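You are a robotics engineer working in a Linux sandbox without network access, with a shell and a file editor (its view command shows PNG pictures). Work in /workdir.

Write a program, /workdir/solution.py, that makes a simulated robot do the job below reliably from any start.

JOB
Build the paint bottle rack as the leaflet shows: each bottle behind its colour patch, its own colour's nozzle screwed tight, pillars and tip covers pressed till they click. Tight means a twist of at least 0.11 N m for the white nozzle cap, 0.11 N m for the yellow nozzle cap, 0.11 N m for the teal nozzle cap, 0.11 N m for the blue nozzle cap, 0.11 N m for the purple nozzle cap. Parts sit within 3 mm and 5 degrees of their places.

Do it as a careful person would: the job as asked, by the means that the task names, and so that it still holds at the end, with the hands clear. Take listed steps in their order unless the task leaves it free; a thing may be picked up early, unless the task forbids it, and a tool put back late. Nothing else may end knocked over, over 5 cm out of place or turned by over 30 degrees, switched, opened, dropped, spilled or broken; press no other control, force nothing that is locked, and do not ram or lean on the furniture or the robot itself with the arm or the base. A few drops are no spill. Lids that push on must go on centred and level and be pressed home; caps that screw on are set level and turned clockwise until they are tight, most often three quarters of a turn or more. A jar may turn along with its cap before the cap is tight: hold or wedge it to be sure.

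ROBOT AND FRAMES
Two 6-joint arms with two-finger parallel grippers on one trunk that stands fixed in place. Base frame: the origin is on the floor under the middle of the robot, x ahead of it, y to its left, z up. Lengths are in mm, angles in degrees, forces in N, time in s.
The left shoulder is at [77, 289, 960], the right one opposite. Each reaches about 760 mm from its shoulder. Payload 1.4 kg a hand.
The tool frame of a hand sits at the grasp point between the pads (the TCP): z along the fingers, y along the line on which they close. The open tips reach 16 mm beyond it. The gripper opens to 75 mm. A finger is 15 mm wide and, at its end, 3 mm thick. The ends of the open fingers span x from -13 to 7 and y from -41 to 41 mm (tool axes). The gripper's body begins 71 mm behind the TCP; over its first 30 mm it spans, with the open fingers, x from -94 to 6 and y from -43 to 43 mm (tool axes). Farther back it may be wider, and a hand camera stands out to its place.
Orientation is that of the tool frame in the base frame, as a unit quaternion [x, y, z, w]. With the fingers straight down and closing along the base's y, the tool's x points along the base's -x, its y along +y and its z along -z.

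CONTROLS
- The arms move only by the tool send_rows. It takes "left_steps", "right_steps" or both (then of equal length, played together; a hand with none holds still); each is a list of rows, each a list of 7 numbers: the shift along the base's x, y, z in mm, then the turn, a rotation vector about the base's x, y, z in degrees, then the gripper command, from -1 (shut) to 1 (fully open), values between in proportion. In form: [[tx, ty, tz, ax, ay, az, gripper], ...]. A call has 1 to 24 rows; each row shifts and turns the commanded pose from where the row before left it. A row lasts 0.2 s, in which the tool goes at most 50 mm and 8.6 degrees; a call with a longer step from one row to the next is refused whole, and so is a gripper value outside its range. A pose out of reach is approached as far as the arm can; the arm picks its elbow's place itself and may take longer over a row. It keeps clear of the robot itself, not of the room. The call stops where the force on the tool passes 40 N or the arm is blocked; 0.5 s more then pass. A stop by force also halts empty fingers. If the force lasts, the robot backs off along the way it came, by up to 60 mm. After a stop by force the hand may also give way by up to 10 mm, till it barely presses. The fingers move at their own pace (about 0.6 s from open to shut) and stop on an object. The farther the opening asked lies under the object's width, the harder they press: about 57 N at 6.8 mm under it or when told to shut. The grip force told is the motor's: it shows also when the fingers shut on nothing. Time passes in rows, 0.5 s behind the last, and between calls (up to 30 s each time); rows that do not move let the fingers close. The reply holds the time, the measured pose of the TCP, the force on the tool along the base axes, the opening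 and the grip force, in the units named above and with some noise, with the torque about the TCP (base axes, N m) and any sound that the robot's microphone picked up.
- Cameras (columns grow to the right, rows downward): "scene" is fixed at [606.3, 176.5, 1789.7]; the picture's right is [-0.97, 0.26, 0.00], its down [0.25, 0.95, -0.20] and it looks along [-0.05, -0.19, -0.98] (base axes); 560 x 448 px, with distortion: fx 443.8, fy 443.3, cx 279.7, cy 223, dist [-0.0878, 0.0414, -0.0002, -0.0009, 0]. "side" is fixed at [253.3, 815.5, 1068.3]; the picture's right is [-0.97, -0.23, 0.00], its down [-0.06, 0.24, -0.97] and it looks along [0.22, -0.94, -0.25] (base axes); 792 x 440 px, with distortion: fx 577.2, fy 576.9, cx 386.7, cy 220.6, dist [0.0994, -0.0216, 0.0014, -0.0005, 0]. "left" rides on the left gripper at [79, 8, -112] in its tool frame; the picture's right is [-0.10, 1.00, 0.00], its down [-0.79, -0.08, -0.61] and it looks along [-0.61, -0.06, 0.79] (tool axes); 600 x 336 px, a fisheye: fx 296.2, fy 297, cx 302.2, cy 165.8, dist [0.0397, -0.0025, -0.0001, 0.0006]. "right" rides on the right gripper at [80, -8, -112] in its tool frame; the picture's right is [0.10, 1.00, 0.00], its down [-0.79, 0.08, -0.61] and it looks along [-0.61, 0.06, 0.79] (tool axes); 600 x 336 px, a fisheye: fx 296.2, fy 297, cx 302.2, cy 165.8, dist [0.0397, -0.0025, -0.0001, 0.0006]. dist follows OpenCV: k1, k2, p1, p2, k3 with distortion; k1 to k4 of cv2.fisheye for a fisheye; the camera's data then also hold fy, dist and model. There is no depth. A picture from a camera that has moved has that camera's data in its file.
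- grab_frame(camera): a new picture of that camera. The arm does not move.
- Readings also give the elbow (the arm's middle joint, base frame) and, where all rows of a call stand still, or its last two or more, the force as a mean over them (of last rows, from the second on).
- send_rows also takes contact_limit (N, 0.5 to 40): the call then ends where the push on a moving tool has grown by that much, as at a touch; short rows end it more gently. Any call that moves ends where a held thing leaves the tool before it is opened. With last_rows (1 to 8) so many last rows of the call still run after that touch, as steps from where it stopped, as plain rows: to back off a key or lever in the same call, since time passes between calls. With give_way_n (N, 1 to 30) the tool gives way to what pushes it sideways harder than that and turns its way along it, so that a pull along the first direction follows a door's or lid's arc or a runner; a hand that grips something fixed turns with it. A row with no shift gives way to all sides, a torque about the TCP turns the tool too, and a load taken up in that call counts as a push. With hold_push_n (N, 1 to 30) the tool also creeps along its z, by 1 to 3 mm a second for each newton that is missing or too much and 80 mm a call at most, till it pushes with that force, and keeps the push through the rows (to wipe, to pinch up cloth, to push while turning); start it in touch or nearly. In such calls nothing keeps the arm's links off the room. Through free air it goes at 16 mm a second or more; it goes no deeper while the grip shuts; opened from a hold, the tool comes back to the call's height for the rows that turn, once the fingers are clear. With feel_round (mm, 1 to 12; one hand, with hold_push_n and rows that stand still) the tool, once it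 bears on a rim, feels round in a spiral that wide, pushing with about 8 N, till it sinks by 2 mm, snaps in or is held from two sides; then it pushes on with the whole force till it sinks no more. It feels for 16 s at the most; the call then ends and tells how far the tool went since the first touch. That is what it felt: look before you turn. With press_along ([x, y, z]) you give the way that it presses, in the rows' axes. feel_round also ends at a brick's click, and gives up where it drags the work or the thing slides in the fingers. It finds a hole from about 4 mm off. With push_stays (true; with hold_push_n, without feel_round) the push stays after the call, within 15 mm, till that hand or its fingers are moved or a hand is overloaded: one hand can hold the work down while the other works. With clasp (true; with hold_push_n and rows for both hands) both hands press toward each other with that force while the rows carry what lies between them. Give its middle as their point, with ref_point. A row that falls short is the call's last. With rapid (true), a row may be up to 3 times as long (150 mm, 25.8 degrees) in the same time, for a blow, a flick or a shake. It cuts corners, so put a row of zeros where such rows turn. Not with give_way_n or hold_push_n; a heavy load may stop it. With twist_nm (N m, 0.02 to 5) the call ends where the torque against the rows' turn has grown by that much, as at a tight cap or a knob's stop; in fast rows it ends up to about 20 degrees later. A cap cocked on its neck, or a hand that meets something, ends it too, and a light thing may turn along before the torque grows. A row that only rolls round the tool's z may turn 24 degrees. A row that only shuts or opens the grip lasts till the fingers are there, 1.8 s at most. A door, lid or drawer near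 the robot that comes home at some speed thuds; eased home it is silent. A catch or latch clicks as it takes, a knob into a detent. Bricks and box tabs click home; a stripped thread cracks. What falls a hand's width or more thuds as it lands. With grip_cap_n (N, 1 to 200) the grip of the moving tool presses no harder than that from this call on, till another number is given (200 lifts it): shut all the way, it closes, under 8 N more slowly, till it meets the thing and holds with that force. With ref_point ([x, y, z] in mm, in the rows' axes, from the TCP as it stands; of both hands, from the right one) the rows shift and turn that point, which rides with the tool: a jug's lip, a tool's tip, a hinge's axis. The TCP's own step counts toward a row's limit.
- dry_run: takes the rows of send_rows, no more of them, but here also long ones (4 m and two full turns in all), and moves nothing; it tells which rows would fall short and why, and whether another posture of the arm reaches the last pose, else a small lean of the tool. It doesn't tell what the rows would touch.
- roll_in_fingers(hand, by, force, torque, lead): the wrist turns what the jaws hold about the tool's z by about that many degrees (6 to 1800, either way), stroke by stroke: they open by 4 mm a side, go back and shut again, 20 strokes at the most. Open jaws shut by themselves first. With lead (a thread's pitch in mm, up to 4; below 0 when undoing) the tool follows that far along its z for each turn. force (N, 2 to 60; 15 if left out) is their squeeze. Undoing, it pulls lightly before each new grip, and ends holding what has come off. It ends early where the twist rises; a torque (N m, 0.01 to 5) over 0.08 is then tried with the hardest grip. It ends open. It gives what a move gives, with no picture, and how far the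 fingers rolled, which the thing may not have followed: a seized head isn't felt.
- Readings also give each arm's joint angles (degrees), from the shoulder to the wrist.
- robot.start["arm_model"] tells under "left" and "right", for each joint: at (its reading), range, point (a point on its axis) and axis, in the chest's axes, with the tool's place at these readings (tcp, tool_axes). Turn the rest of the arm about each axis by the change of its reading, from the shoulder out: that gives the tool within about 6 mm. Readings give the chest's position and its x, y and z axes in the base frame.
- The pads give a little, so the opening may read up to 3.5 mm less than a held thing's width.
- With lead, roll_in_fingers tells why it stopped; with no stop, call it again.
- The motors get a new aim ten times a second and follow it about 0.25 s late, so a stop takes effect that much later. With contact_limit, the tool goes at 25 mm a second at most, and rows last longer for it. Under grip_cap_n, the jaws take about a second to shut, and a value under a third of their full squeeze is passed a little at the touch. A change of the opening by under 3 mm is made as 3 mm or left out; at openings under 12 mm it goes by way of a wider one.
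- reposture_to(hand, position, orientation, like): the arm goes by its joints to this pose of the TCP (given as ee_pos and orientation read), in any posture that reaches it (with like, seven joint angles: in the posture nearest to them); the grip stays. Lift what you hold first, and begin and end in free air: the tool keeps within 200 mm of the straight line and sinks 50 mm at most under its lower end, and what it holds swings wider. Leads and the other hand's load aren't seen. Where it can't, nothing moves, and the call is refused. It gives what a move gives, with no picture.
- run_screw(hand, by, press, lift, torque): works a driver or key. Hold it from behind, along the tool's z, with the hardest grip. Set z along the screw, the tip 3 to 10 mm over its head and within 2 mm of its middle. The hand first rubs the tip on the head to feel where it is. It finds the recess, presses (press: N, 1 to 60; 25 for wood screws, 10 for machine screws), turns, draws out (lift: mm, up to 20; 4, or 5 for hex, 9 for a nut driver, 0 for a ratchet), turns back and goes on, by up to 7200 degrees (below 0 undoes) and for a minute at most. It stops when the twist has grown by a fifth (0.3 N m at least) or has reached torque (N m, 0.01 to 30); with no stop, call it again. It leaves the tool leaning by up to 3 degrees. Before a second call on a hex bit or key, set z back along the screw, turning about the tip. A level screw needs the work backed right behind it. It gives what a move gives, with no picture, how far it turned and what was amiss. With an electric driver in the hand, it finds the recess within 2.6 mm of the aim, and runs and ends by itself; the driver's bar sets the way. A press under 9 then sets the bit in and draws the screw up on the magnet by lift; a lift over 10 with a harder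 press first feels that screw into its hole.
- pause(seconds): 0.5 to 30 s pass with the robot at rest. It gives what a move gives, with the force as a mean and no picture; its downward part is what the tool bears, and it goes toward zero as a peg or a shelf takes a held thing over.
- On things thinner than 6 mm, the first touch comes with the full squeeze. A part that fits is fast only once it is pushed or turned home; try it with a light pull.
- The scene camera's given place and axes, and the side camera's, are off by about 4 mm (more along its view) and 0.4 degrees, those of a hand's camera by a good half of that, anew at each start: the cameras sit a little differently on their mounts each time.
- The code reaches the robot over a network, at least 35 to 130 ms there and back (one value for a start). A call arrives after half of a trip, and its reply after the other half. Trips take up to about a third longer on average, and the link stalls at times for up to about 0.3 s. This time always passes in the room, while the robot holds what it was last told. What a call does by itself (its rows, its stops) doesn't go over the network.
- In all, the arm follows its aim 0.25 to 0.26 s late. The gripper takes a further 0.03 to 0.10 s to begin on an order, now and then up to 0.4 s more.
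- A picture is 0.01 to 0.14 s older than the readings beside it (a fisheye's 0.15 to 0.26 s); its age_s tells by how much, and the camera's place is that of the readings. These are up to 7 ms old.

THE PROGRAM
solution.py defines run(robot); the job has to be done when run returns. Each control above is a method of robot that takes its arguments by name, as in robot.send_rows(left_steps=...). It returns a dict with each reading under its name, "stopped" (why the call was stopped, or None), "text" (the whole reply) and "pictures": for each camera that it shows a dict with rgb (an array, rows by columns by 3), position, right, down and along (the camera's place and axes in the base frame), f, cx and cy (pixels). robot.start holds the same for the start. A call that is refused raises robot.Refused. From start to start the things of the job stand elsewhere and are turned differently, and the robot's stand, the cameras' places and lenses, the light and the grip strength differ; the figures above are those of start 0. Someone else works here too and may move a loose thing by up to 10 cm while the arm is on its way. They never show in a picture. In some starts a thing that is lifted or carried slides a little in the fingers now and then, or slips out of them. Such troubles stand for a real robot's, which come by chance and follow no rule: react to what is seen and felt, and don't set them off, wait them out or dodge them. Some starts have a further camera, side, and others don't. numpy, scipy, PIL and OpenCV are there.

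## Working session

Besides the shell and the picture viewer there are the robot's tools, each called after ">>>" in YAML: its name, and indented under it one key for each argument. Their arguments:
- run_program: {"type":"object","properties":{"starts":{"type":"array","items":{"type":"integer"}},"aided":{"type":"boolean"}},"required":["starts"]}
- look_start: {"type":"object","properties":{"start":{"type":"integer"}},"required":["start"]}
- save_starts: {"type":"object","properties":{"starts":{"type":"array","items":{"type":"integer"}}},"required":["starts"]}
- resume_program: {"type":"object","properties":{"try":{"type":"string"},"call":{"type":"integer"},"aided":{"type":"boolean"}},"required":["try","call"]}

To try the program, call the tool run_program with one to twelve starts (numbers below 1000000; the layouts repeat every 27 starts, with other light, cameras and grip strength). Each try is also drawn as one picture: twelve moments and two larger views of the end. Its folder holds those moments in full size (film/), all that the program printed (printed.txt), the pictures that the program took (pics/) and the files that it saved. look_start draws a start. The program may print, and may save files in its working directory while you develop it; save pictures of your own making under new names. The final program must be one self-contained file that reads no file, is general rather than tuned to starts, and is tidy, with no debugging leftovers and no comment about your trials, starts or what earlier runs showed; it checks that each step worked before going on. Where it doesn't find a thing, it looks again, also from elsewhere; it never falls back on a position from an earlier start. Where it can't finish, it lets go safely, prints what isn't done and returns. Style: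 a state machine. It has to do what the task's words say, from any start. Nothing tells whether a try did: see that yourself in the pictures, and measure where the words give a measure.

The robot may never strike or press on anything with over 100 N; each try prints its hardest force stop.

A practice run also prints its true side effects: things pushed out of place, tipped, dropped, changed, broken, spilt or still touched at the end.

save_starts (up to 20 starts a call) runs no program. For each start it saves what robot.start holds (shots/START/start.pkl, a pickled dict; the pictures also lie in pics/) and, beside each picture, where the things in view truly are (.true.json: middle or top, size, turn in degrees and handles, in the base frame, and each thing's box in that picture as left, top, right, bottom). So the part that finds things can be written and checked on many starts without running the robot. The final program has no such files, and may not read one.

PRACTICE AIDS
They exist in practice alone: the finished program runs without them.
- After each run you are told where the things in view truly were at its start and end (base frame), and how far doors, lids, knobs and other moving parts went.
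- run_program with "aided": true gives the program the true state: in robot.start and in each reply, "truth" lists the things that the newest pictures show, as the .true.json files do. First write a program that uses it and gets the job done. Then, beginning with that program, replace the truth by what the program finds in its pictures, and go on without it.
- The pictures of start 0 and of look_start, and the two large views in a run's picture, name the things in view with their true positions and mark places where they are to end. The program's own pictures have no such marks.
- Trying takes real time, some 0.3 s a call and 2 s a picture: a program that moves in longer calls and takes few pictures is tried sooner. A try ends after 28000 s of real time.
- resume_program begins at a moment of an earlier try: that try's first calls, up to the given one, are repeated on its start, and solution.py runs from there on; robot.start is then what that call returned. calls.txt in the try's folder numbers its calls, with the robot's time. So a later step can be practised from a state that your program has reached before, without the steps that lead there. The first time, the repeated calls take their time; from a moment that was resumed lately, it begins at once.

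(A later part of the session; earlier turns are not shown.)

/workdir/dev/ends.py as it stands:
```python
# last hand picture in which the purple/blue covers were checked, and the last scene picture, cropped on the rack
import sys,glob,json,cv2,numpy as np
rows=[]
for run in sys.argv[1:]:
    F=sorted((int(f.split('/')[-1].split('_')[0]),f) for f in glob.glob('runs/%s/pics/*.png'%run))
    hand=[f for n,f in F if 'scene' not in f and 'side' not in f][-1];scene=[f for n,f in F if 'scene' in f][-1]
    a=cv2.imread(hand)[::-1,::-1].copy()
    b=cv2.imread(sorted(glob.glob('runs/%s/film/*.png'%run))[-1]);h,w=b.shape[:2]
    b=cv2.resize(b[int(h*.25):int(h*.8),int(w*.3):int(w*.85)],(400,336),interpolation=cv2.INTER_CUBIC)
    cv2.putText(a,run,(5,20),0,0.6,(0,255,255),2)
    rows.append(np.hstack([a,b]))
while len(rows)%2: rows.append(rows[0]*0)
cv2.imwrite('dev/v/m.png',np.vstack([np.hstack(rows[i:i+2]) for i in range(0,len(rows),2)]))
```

View /workdir/dev/v/m.png

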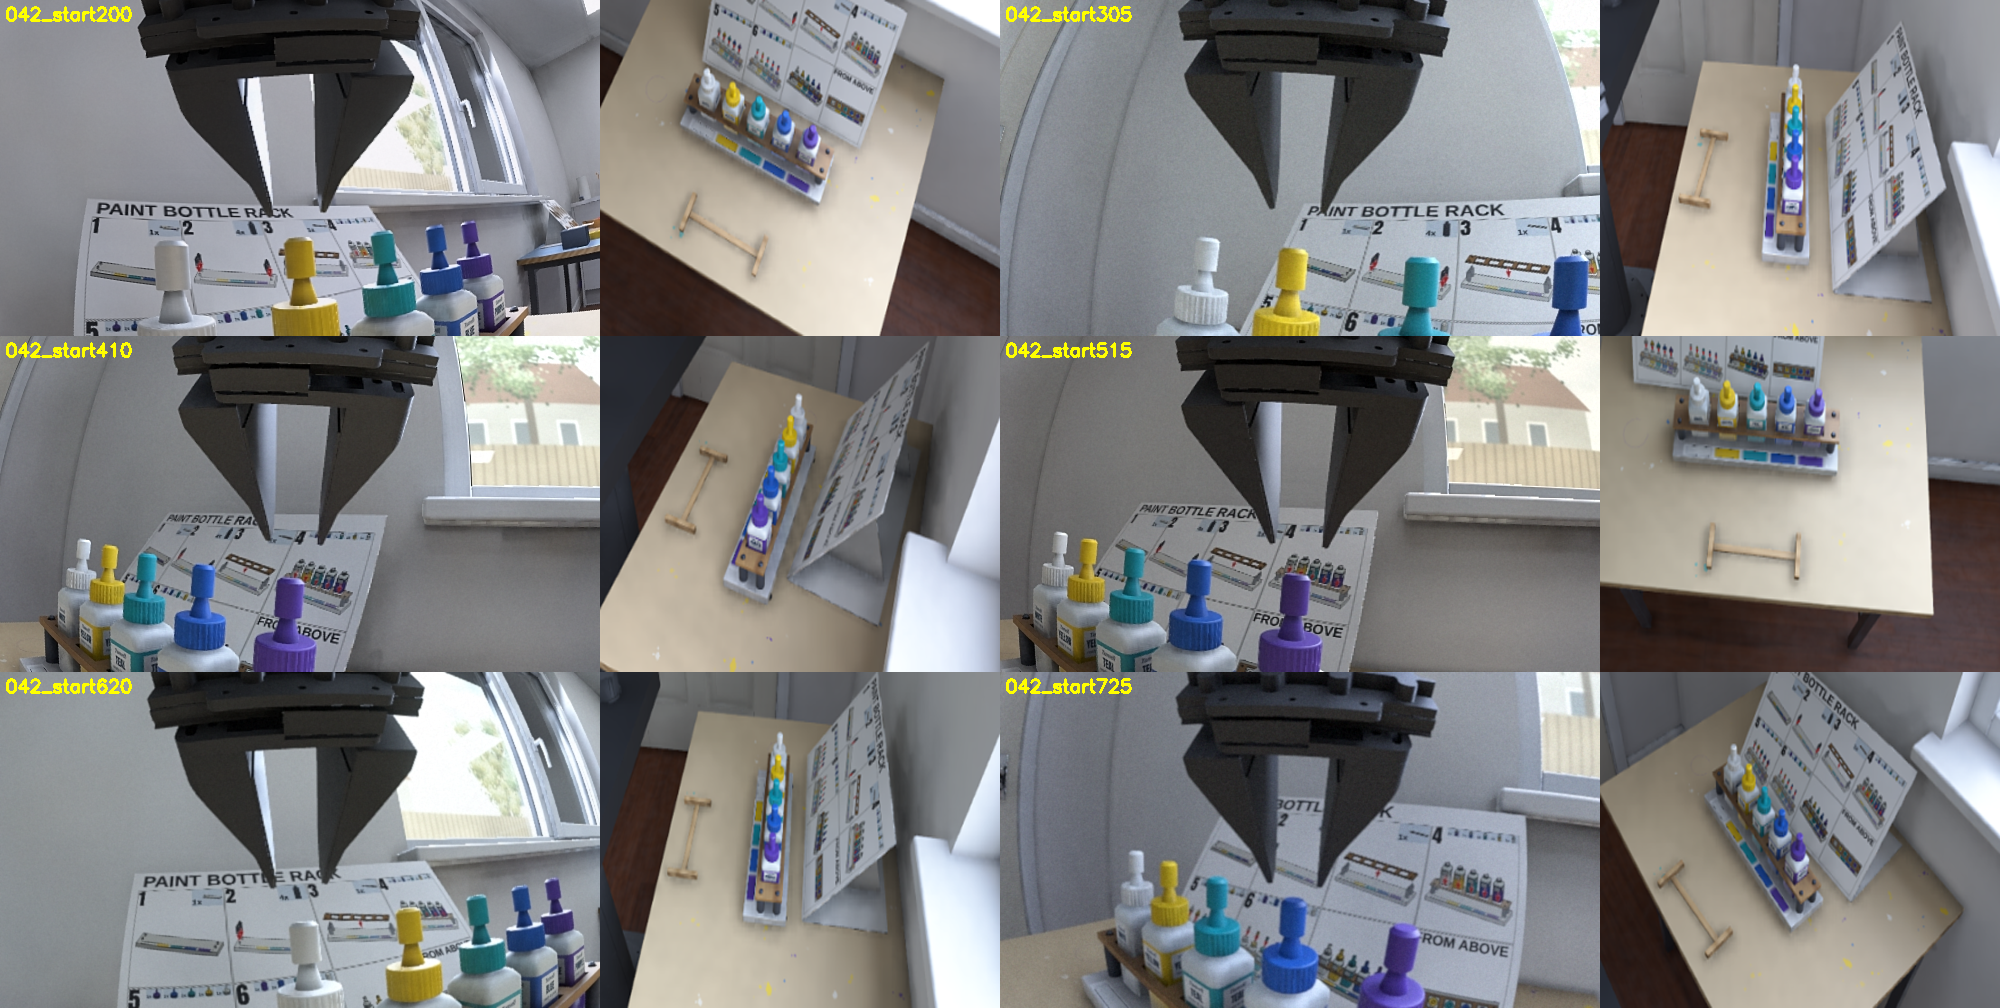

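>>> run_program:
  starts: [831,937,1042,1147,1253,1359]

```text
start 831: the program ran to its end; ended at 2285 s after 1575 calls; force stops 0; side effects: none; picture: runs/045_start831/film.png
truly, at the start (base frame, mm): rack deck middle [336.0, 34.0, 738.0], turned -96.0 degrees; white square bottle middle [359.0, 368.0, 774.0], turned 179.0 degrees; yellow square bottle middle [423.0, 375.0, 774.0], turned -91.0 degrees; teal square bottle middle [326.0, 460.0, 774.0], turned -81.0 degrees; blue square bottle middle [532.0, 411.0, 774.0], turned 170.0 degrees; purple square bottle middle [449.0, 441.0, 774.0], turned 22.0 degrees; rack pillar middle [372.0, 287.0, 729.0], turned -115.0 degrees; rack pillar middle [432.0, 215.0, 729.0], turned 168.0 degrees; rack pillar middle [435.0, 70.0, 747.0], turned -90.0 degrees; rack pillar middle [504.0, -90.0, 747.0], turned -81.0 degrees; white nozzle cap middle [408.0, -218.0, 735.0], turned 26.0 degrees; white tip cover middle [434.0, -130.0, 729.0], turned -117.0 degrees; yellow nozzle cap middle [434.0, 151.0, 735.0], turned 22.0 degrees; yellow tip cover middle [685.0, -143.0, 729.0], turned -120.0 degrees; teal nozzle cap middle [611.0, -197.0, 735.0], turned -148.0 degrees; teal tip cover middle [388.0, -168.0, 729.0], turned -92.0 degrees
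truly, at the end (base frame, mm): rack deck middle [540.0, 121.0, 788.0], turned -90.0 degrees; white square bottle middle [540.0, 240.0, 796.0], turned -180.0 degrees; yellow square bottle middle [540.0, 180.0, 796.0], turned -90.0 degrees; teal square bottle middle [540.0, 121.0, 796.0], turned -90.0 degrees; blue square bottle middle [540.0, 60.0, 796.0], turned -180.0 degrees; purple square bottle middle [540.0, 1.0, 796.0], turned 0.0 degrees; rack pillar middle [522.0, 281.0, 769.0], turned -157.0 degrees; rack pillar middle [522.0, -41.0, 769.0], turned 25.0 degrees; rack pillar middle [558.0, -41.0, 769.0], turned -104.0 degrees; rack pillar middle [558.0, 281.0, 769.0], turned -35.0 degrees; white nozzle cap middle [540.0, 240.0, 859.0], turned 50.0 degrees; white tip cover middle [540.0, 240.0, 877.0], turned -81.0 degrees; yellow nozzle cap middle [540.0, 180.0, 859.0], turned 59.0 degrees; yellow tip cover middle [540.0, 180.0, 877.0], turned -95.0 degrees; teal nozzle cap middle [540.0, 121.0, 859.0], turned 25.0 degrees; teal tip cover middle [540.0, 121.0, 877.0], turned -53.0 degrees
The rack is built.

start 937: the program ran to its end; ended at 2269 s after 1609 calls; force stops 0; side effects: none; picture: runs/045_start937/film.png
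truly, at the start (base frame, mm): rack deck middle [344.0, 96.0, 738.0], turned -94.0 degrees; white square bottle middle [334.0, 371.0, 774.0], turned -118.0 degrees; yellow square bottle middle [427.0, 365.0, 774.0], turned -84.0 degrees; teal square bottle middle [344.0, 455.0, 774.0], turned -102.0 degrees; blue square bottle middle [577.0, 386.0, 774.0], turned -109.0 degrees; purple square bottle middle [513.0, 452.0, 774.0], turned -82.0 degrees; rack pillar middle [433.0, 297.0, 729.0], turned -132.0 degrees; rack pillar middle [436.0, 106.0, 729.0], turned 173.0 degrees; rack pillar middle [438.0, 40.0, 729.0], turned -68.0 degrees; rack pillar middle [423.0, -18.0, 747.0], turned -87.0 degrees; white nozzle cap middle [344.0, -121.0, 735.0], turned -135.0 degrees; white tip cover middle [479.0, -225.0, 727.0], turned -7.0 degrees; yellow nozzle cap middle [440.0, -81.0, 735.0], turned 174.0 degrees; yellow tip cover middle [545.0, -189.0, 727.0], turned 94.0 degrees; teal nozzle cap middle [681.0, -148.0, 735.0], turned 169.0 degrees; teal tip cover middle [422.0, -131.0, 729.0], turned -85.0 degrees
truly, at the end (base frame, mm): rack deck middle [539.0, 120.0, 788.0], turned -90.0 degrees; white square bottle middle [540.0, 239.0, 796.0], turned -90.0 degrees; yellow square bottle middle [539.0, 180.0, 796.0], turned -90.0 degrees; teal square bottle middle [540.0, 120.0, 796.0], turned -90.0 degrees; blue square bottle middle [540.0, 61.0, 796.0], turned -90.0 degrees; purple square bottle middle [539.0, 1.0, 796.0], turned -90.0 degrees; rack pillar middle [522.0, 281.0, 769.0], turned -73.0 degrees; rack pillar middle [522.0, -41.0, 769.0], turned -114.0 degrees; rack pillar middle [558.0, -41.0, 769.0], turned -75.0 degrees; rack pillar middle [558.0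, 281.0, 769.0], turned -42.0 degrees; white nozzle cap middle [540.0, 239.0, 859.0], turned -14.0 degrees; white tip cover middle [540.0, 239.0, 877.0], turned -129.0 degrees; yellow nozzle cap middle [539.0, 180.0, 859.0], turned 2.0 degrees; yellow tip cover middle [539.0, 180.0, 877.0], turned -135.0 degrees; teal nozzle cap middle [540.0, 120.0, 859.0], turned -5.0 degrees; teal tip cover middle [540.0, 120.0, 877.0], turned -64.0 degrees
take: the pillar is not as it was
take: the pillar is not as it was
take: no room to take the pillar
take: the white bottle has slipped from the fingers
The rack is built.

start 1042: the program ran to its end; ended at 2549 s after 1758 calls; force stops 0; side effects: none; picture: runs/045_start1042/film.png
truly, at the start (base frame, mm): rack deck middle [384.0, 42.0, 738.0], turned -92.0 degrees; white square bottle middle [378.0, 319.0, 774.0], turned -87.0 degrees; yellow square bottle middle [465.0, 294.0, 774.0], turned -105.0 degrees; teal square bottle middle [410.0, 401.0, 774.0], turned -98.0 degrees; blue square bottle middle [581.0, 296.0, 774.0], turned -63.0 degrees; purple square bottle middle [562.0, 367.0, 774.0], turned -84.0 degrees; rack pillar middle [473.0, 237.0, 747.0], turned -69.0 degrees; rack pillar middle [472.0, 98.0, 729.0], turned -116.0 degrees; rack pillar middle [506.0, 16.0, 747.0], turned -87.0 degrees; rack pillar middle [610.0, -167.0, 729.0], turned 170.0 degrees; white nozzle cap middle [670.0, -248.0, 735.0], turned -117.0 degrees; white tip cover middle [444.0, -150.0, 729.0], turned -90.0 degrees; yellow nozzle cap middle [380.0, -269.0, 735.0], turned 176.0 degrees; yellow tip cover middle [619.0, -245.0, 727.0], turned -124.0 degrees; teal nozzle cap middle [462.0, -66.0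, 735.0], turned -110.0 degrees; teal tip cover middle [347.0, -207.0, 729.0], turned -88.0 degrees
truly, at the end (base frame, mm): rack deck middle [589.0, 71.0, 788.0], turned -90.0 degrees; white square bottle middle [590.0, 191.0, 796.0], turned -90.0 degrees; yellow square bottle middle [589.0, 131.0, 796.0], turned -90.0 degrees; teal square bottle middle [590.0, 70.0, 796.0], turned -91.0 degrees; blue square bottle middle [589.0, 10.0, 796.0], turned -90.0 degrees; purple square bottle middle [590.0, -49.0, 796.0], turned -90.0 degrees; rack pillar middle [572.0, 231.0, 769.0], turned -113.0 degrees; rack pillar middle [572.0, -91.0, 769.0], turned 145.0 degrees; rack pillar middle [608.0, 231.0, 769.0], turned -47.0 degrees; rack pillar middle [608.0, -91.0, 769.0], turned -85.0 degrees; white nozzle cap middle [590.0, 191.0, 859.0], turned 35.0 degrees; white tip cover middle [590.0, 191.0, 877.0], turned -55.0 degrees; yellow nozzle cap middle [589.0, 131.0, 859.0], turned -2.0 degrees; yellow tip cover middle [589.0, 131.0, 877.0], turned -147.0 degrees; teal nozzle cap middle [590.0, 70.0, 859.0], turned -11.0 degrees; teal tip cover middle [590.0, 70.0, 877.0], turned -51.0 degrees
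take: the teal cover is not as it was
The rack is built.

start 1147: the program ran to its end; ended at 2180 s after 1543 calls; force stops 0; side effects: none; picture: runs/045_start1147/film.png
truly, at the start (base frame, mm): rack deck middle [277.0, 62.0, 738.0], turned -90.0 degrees; white square bottle middle [375.0, 178.0, 774.0], turned -118.0 degrees; yellow square bottle middle [377.0, 249.0, 774.0], turned -82.0 degrees; teal square bottle middle [292.0, 301.0, 774.0], turned -129.0 degrees; blue square bottle middle [581.0, 241.0, 774.0], turned -134.0 degrees; purple square bottle middle [366.0, 319.0, 774.0], turned -58.0 degrees; rack pillar middle [355.0, 25.0, 729.0], turned -143.0 degrees; rack pillar middle [375.0, 91.0, 747.0], turned -88.0 degrees; rack pillar middle [358.0, -31.0, 747.0], turned -98.0 degrees; rack pillar middle [469.0, -218.0, 729.0], turned -26.0 degrees; white nozzle cap middle [357.0, -328.0, 735.0], turned 31.0 degrees; white tip cover middle [448.0, -271.0, 729.0], turned -94.0 degrees; yellow nozzle cap middle [384.0, -152.0, 735.0], turned 125.0 degrees; yellow tip cover middle [486.0, -306.0, 727.0], turned -53.0 degrees; teal nozzle cap middle [298.0, -159.0, 735.0], turned -80.0 degrees; teal tip cover middle [441.0, -312.0, 727.0], turned 81.0 degrees
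truly, at the end (base frame, mm): rack deck middle [489.0, 20.0, 788.0], turned -90.0 degrees; white square bottle middle [489.0, 140.0, 796.0], turned -90.0 degrees; yellow square bottle middle [489.0, 79.0, 796.0], turned -90.0 degrees; teal square bottle middle [489.0, 20.0, 796.0], turned 180.0 degrees; blue square bottle middle [490.0, -41.0, 796.0], turned 180.0 degrees; purple square bottle middle [490.0, -101.0, 796.0], turned -90.0 degrees; rack pillar middle [472.0, -141.0, 769.0], turned 124.0 degrees; rack pillar middle [508.0, 181.0, 769.0], turned -102.0 degrees; rack pillar middle [508.0, -141.0, 769.0], turned -123.0 degrees; rack pillar middle [472.0, 181.0, 769.0], turned -58.0 degrees; white nozzle cap middle [489.0, 140.0, 859.0], turned 49.0 degrees; white tip cover middle [489.0, 140.0, 877.0], turned -50.0 degrees; yellow nozzle cap middle [489.0, 79.0, 859.0], turned 53.0 degrees; yellow tip cover middle [489.0, 79.0, 877.0], turned -140.0 degrees; teal nozzle cap middle [489.0, 20.0, 859.0], turned 24.0 degrees; teal tip cover middle [489.0, 20.0, 877.0], turned -144.0 degrees
take: the pillar is not as it was
check: the blue bottle does not sit in its place
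take: the purple cover is not as it was
The rack is built.

start 1253: the program ran to its end; ended at 2880 s after 1905 calls; force stops 0; side effects: none; picture: runs/045_start1253/film.png
truly, at the start (base frame, mm): rack deck middle [450.0, -80.0, 738.0], turned -90.0 degrees; white square bottle middle [527.0, 93.0, 774.0], turned -102.0 degrees; yellow square bottle middle [426.0, 141.0, 774.0], turned -123.0 degrees; teal square bottle middle [440.0, 213.0, 774.0], turned 43.0 degrees; blue square bottle middle [728.0, 167.0, 774.0], turned 84.0 degrees; purple square bottle middle [558.0, 168.0, 774.0], turned -62.0 degrees; rack pillar middle [530.0, 29.0, 729.0], turned 19.0 degrees; rack pillar middle [535.0, -89.0, 747.0], turned -90.0 degrees; rack pillar middle [545.0, -131.0, 747.0], turned -92.0 degrees; rack pillar middle [529.0, -189.0, 729.0], turned 31.0 degrees; white nozzle cap middle [434.0, -418.0, 735.0], turned 159.0 degrees; white tip cover middle [505.0, -327.0, 729.0], turned -114.0 degrees; yellow nozzle cap middle [639.0, -309.0, 735.0], turned -127.0 degrees; yellow tip cover middle [620.0, -392.0, 727.0], turned -60.0 degrees; teal nozzle cap middle [703.0, -382.0, 735.0], turned -4.0 degrees; teal tip cover middle [467.0, -357.0, 727.0], turned 113.0 degrees
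truly, at the end (base frame, mm): rack deck middle [639.0, -80.0, 788.0], turned -90.0 degrees; white square bottle middle [640.0, 41.0, 796.0], turned -90.0 degrees; yellow square bottle middle [640.0, -20.0, 796.0], turned 180.0 degrees; teal square bottle middle [640.0, -80.0, 796.0], turned 0.0 degrees; blue square bottle middle [639.0, -140.0, 796.0], turned 0.0 degrees; purple square bottle middle [641.0, -201.0, 796.0], turned -90.0 degrees; rack pillar middle [622.0, 81.0, 769.0], turned -54.0 degrees; rack pillar middle [658.0, 81.0, 769.0], turned -110.0 degrees; rack pillar middle [658.0, -241.0, 769.0], turned -102.0 degrees; rack pillar middle [622.0, -241.0, 769.0], turned -94.0 degrees; white nozzle cap middle [640.0, 41.0, 859.0], turned -10.0 degrees; white tip cover middle [640.0, 41.0, 877.0], turned -78.0 degrees; yellow nozzle cap middle [640.0, -20.0, 859.0], turned -44.0 degrees; yellow tip cover middle [640.0, -20.0, 877.0], turned -178.0 degrees; teal nozzle cap middle [640.0, -80.0, 859.0], turned -51.0 degrees; teal tip cover middle [640.0, -80.0, 877.0], turned -160.0 degrees
take: the yellow cover is not as it was
The rack is built.

start 1359: the program ran to its end; ended at 2497 s after 1781 calls; force stops 0; side effects: none; picture: runs/045_start1359/film.png
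truly, at the start (base frame, mm): rack deck middle [390.0, 59.0, 738.0], turned -89.0 degrees; white square bottle middle [372.0, 301.0, 774.0], turned -5.0 degrees; yellow square bottle middle [601.0, 378.0, 774.0], turned -123.0 degrees; teal square bottle middle [456.0, 321.0, 774.0], turned -81.0 degrees; blue square bottle middle [582.0, 303.0, 774.0], turned -88.0 degrees; purple square bottle middle [522.0, 293.0, 774.0], turned -81.0 degrees; rack pillar middle [486.0, 190.0, 729.0], turned -108.0 degrees; rack pillar middle [464.0, 86.0, 729.0], turned 64.0 degrees; rack pillar middle [479.0, 11.0, 747.0], turned -102.0 degrees; rack pillar middle [467.0, -46.0, 729.0], turned 64.0 degrees; white nozzle cap middle [590.0, -170.0, 735.0], turned 40.0 degrees; white tip cover middle [415.0, -196.0, 729.0], turned -100.0 degrees; yellow nozzle cap middle [473.0, -180.0, 735.0], turned -1.0 degrees; yellow tip cover middle [481.0, -135.0, 727.0], turned 98.0 degrees; teal nozzle cap middle [682.0, -168.0, 735.0], turned 84.0 degrees; teal tip cover middle [417.0, -158.0, 729.0], turned -98.0 degrees
truly, at the end (base frame, mm): rack deck middle [589.0, 71.0, 788.0], turned -90.0 degrees; white square bottle middle [590.0, 191.0, 796.0], turned 0.0 degrees; yellow square bottle middle [589.0, 130.0, 796.0], turned -90.0 degrees; teal square bottle middle [590.0, 71.0, 796.0], turned -90.0 degrees; blue square bottle middle [590.0, 11.0, 796.0], turned -90.0 degrees; purple square bottle middle [590.0, -50.0, 796.0], turned -90.0 degrees; rack pillar middle [572.0, 231.0, 769.0], turned -96.0 degrees; rack pillar middle [608.0, -91.0, 769.0], turned 160.0 degrees; rack pillar middle [608.0, 231.0, 769.0], turned -68.0 degrees; rack pillar middle [572.0, -91.0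, 769.0], turned 160.0 degrees; white nozzle cap middle [590.0, 191.0, 859.0], turned -25.0 degrees; white tip cover middle [590.0, 191.0, 877.0], turned -64.0 degrees; yellow nozzle cap middle [589.0, 130.0, 859.0], turned 43.0 degrees; yellow tip cover middle [589.0, 130.0, 877.0], turned -136.0 degrees; teal nozzle cap middle [590.0, 71.0, 859.0], turned -35.0 degrees; teal tip cover middle [590.0, 71.0, 877.0], turned -73.0 degrees
take: the pillar is not as it was
fit: the deck does not show in the fingers
The rack is built.
```

```bash
cd /workdir && cmp solution.py dev/final_042.py && cmp solution.py runs/045_start1359/solution.py && echo same && python dev/ends.py $(ls runs | grep ^045_)
```

```text
same
```

View /workdir/dev/v/m.png

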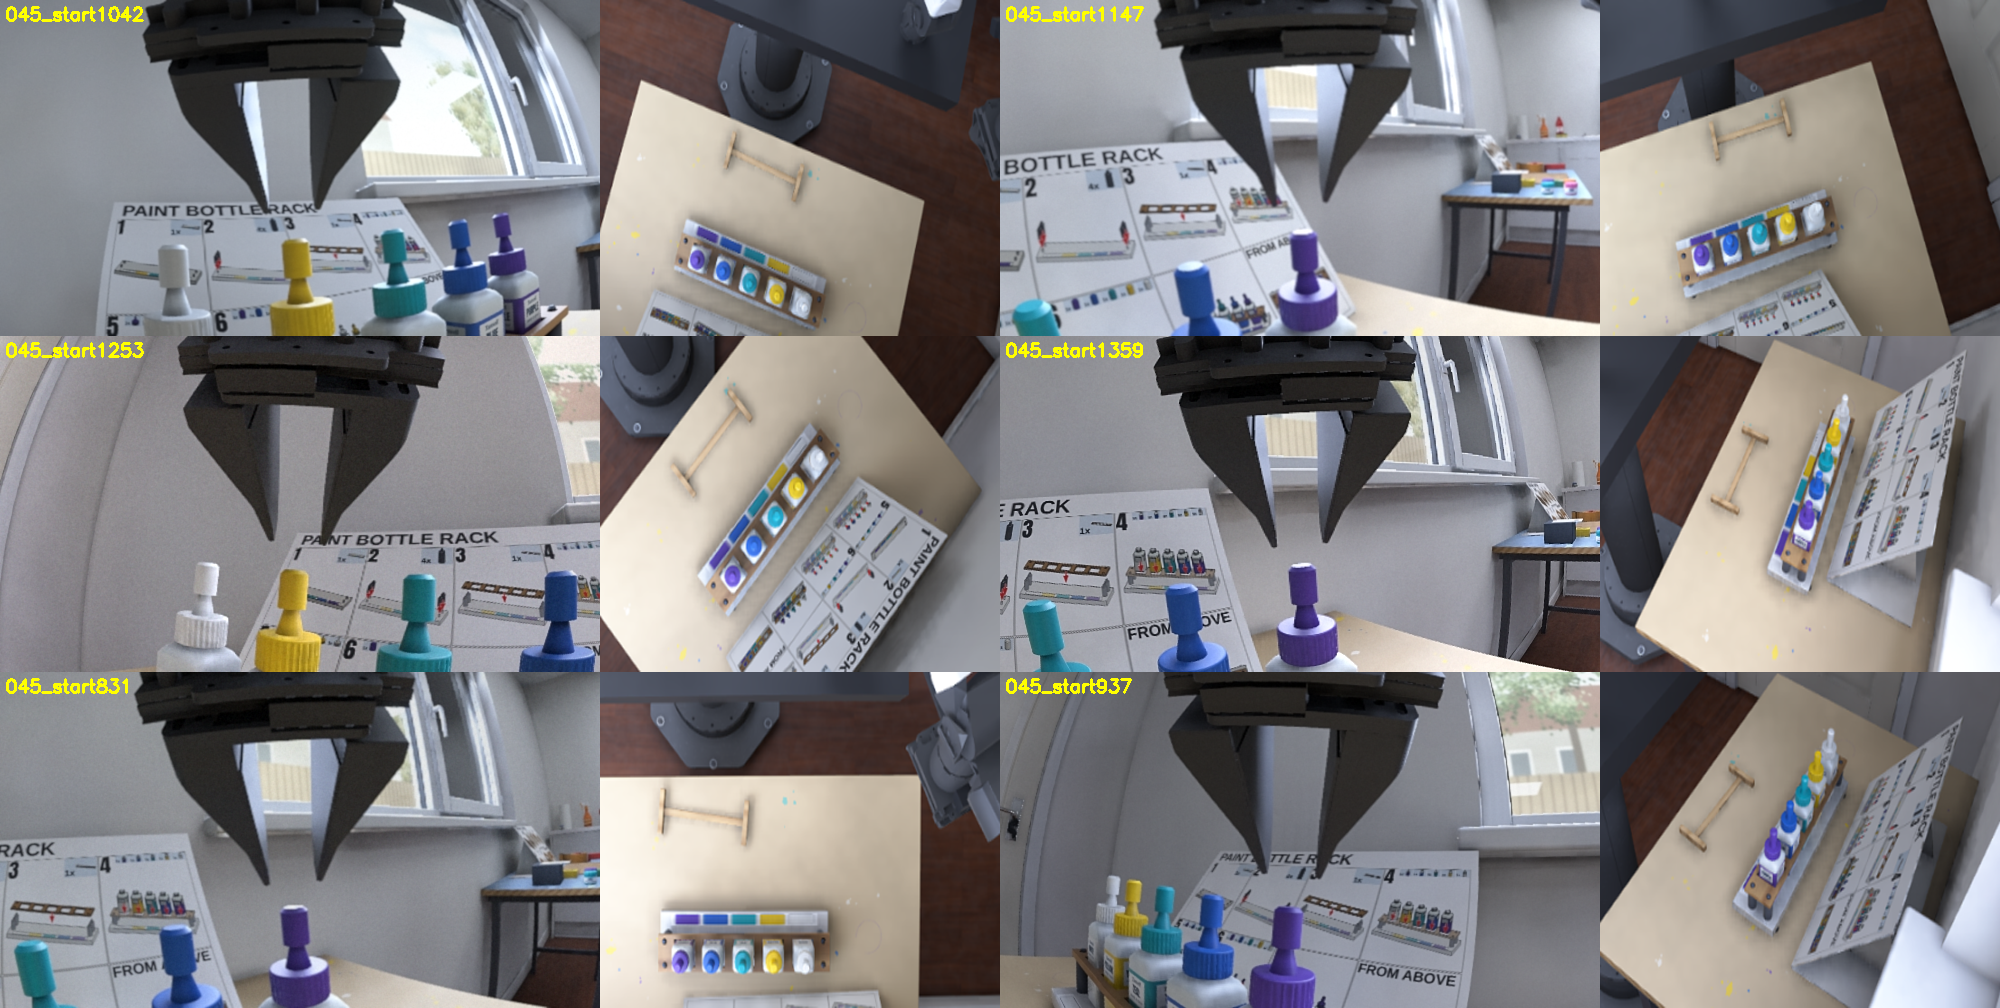

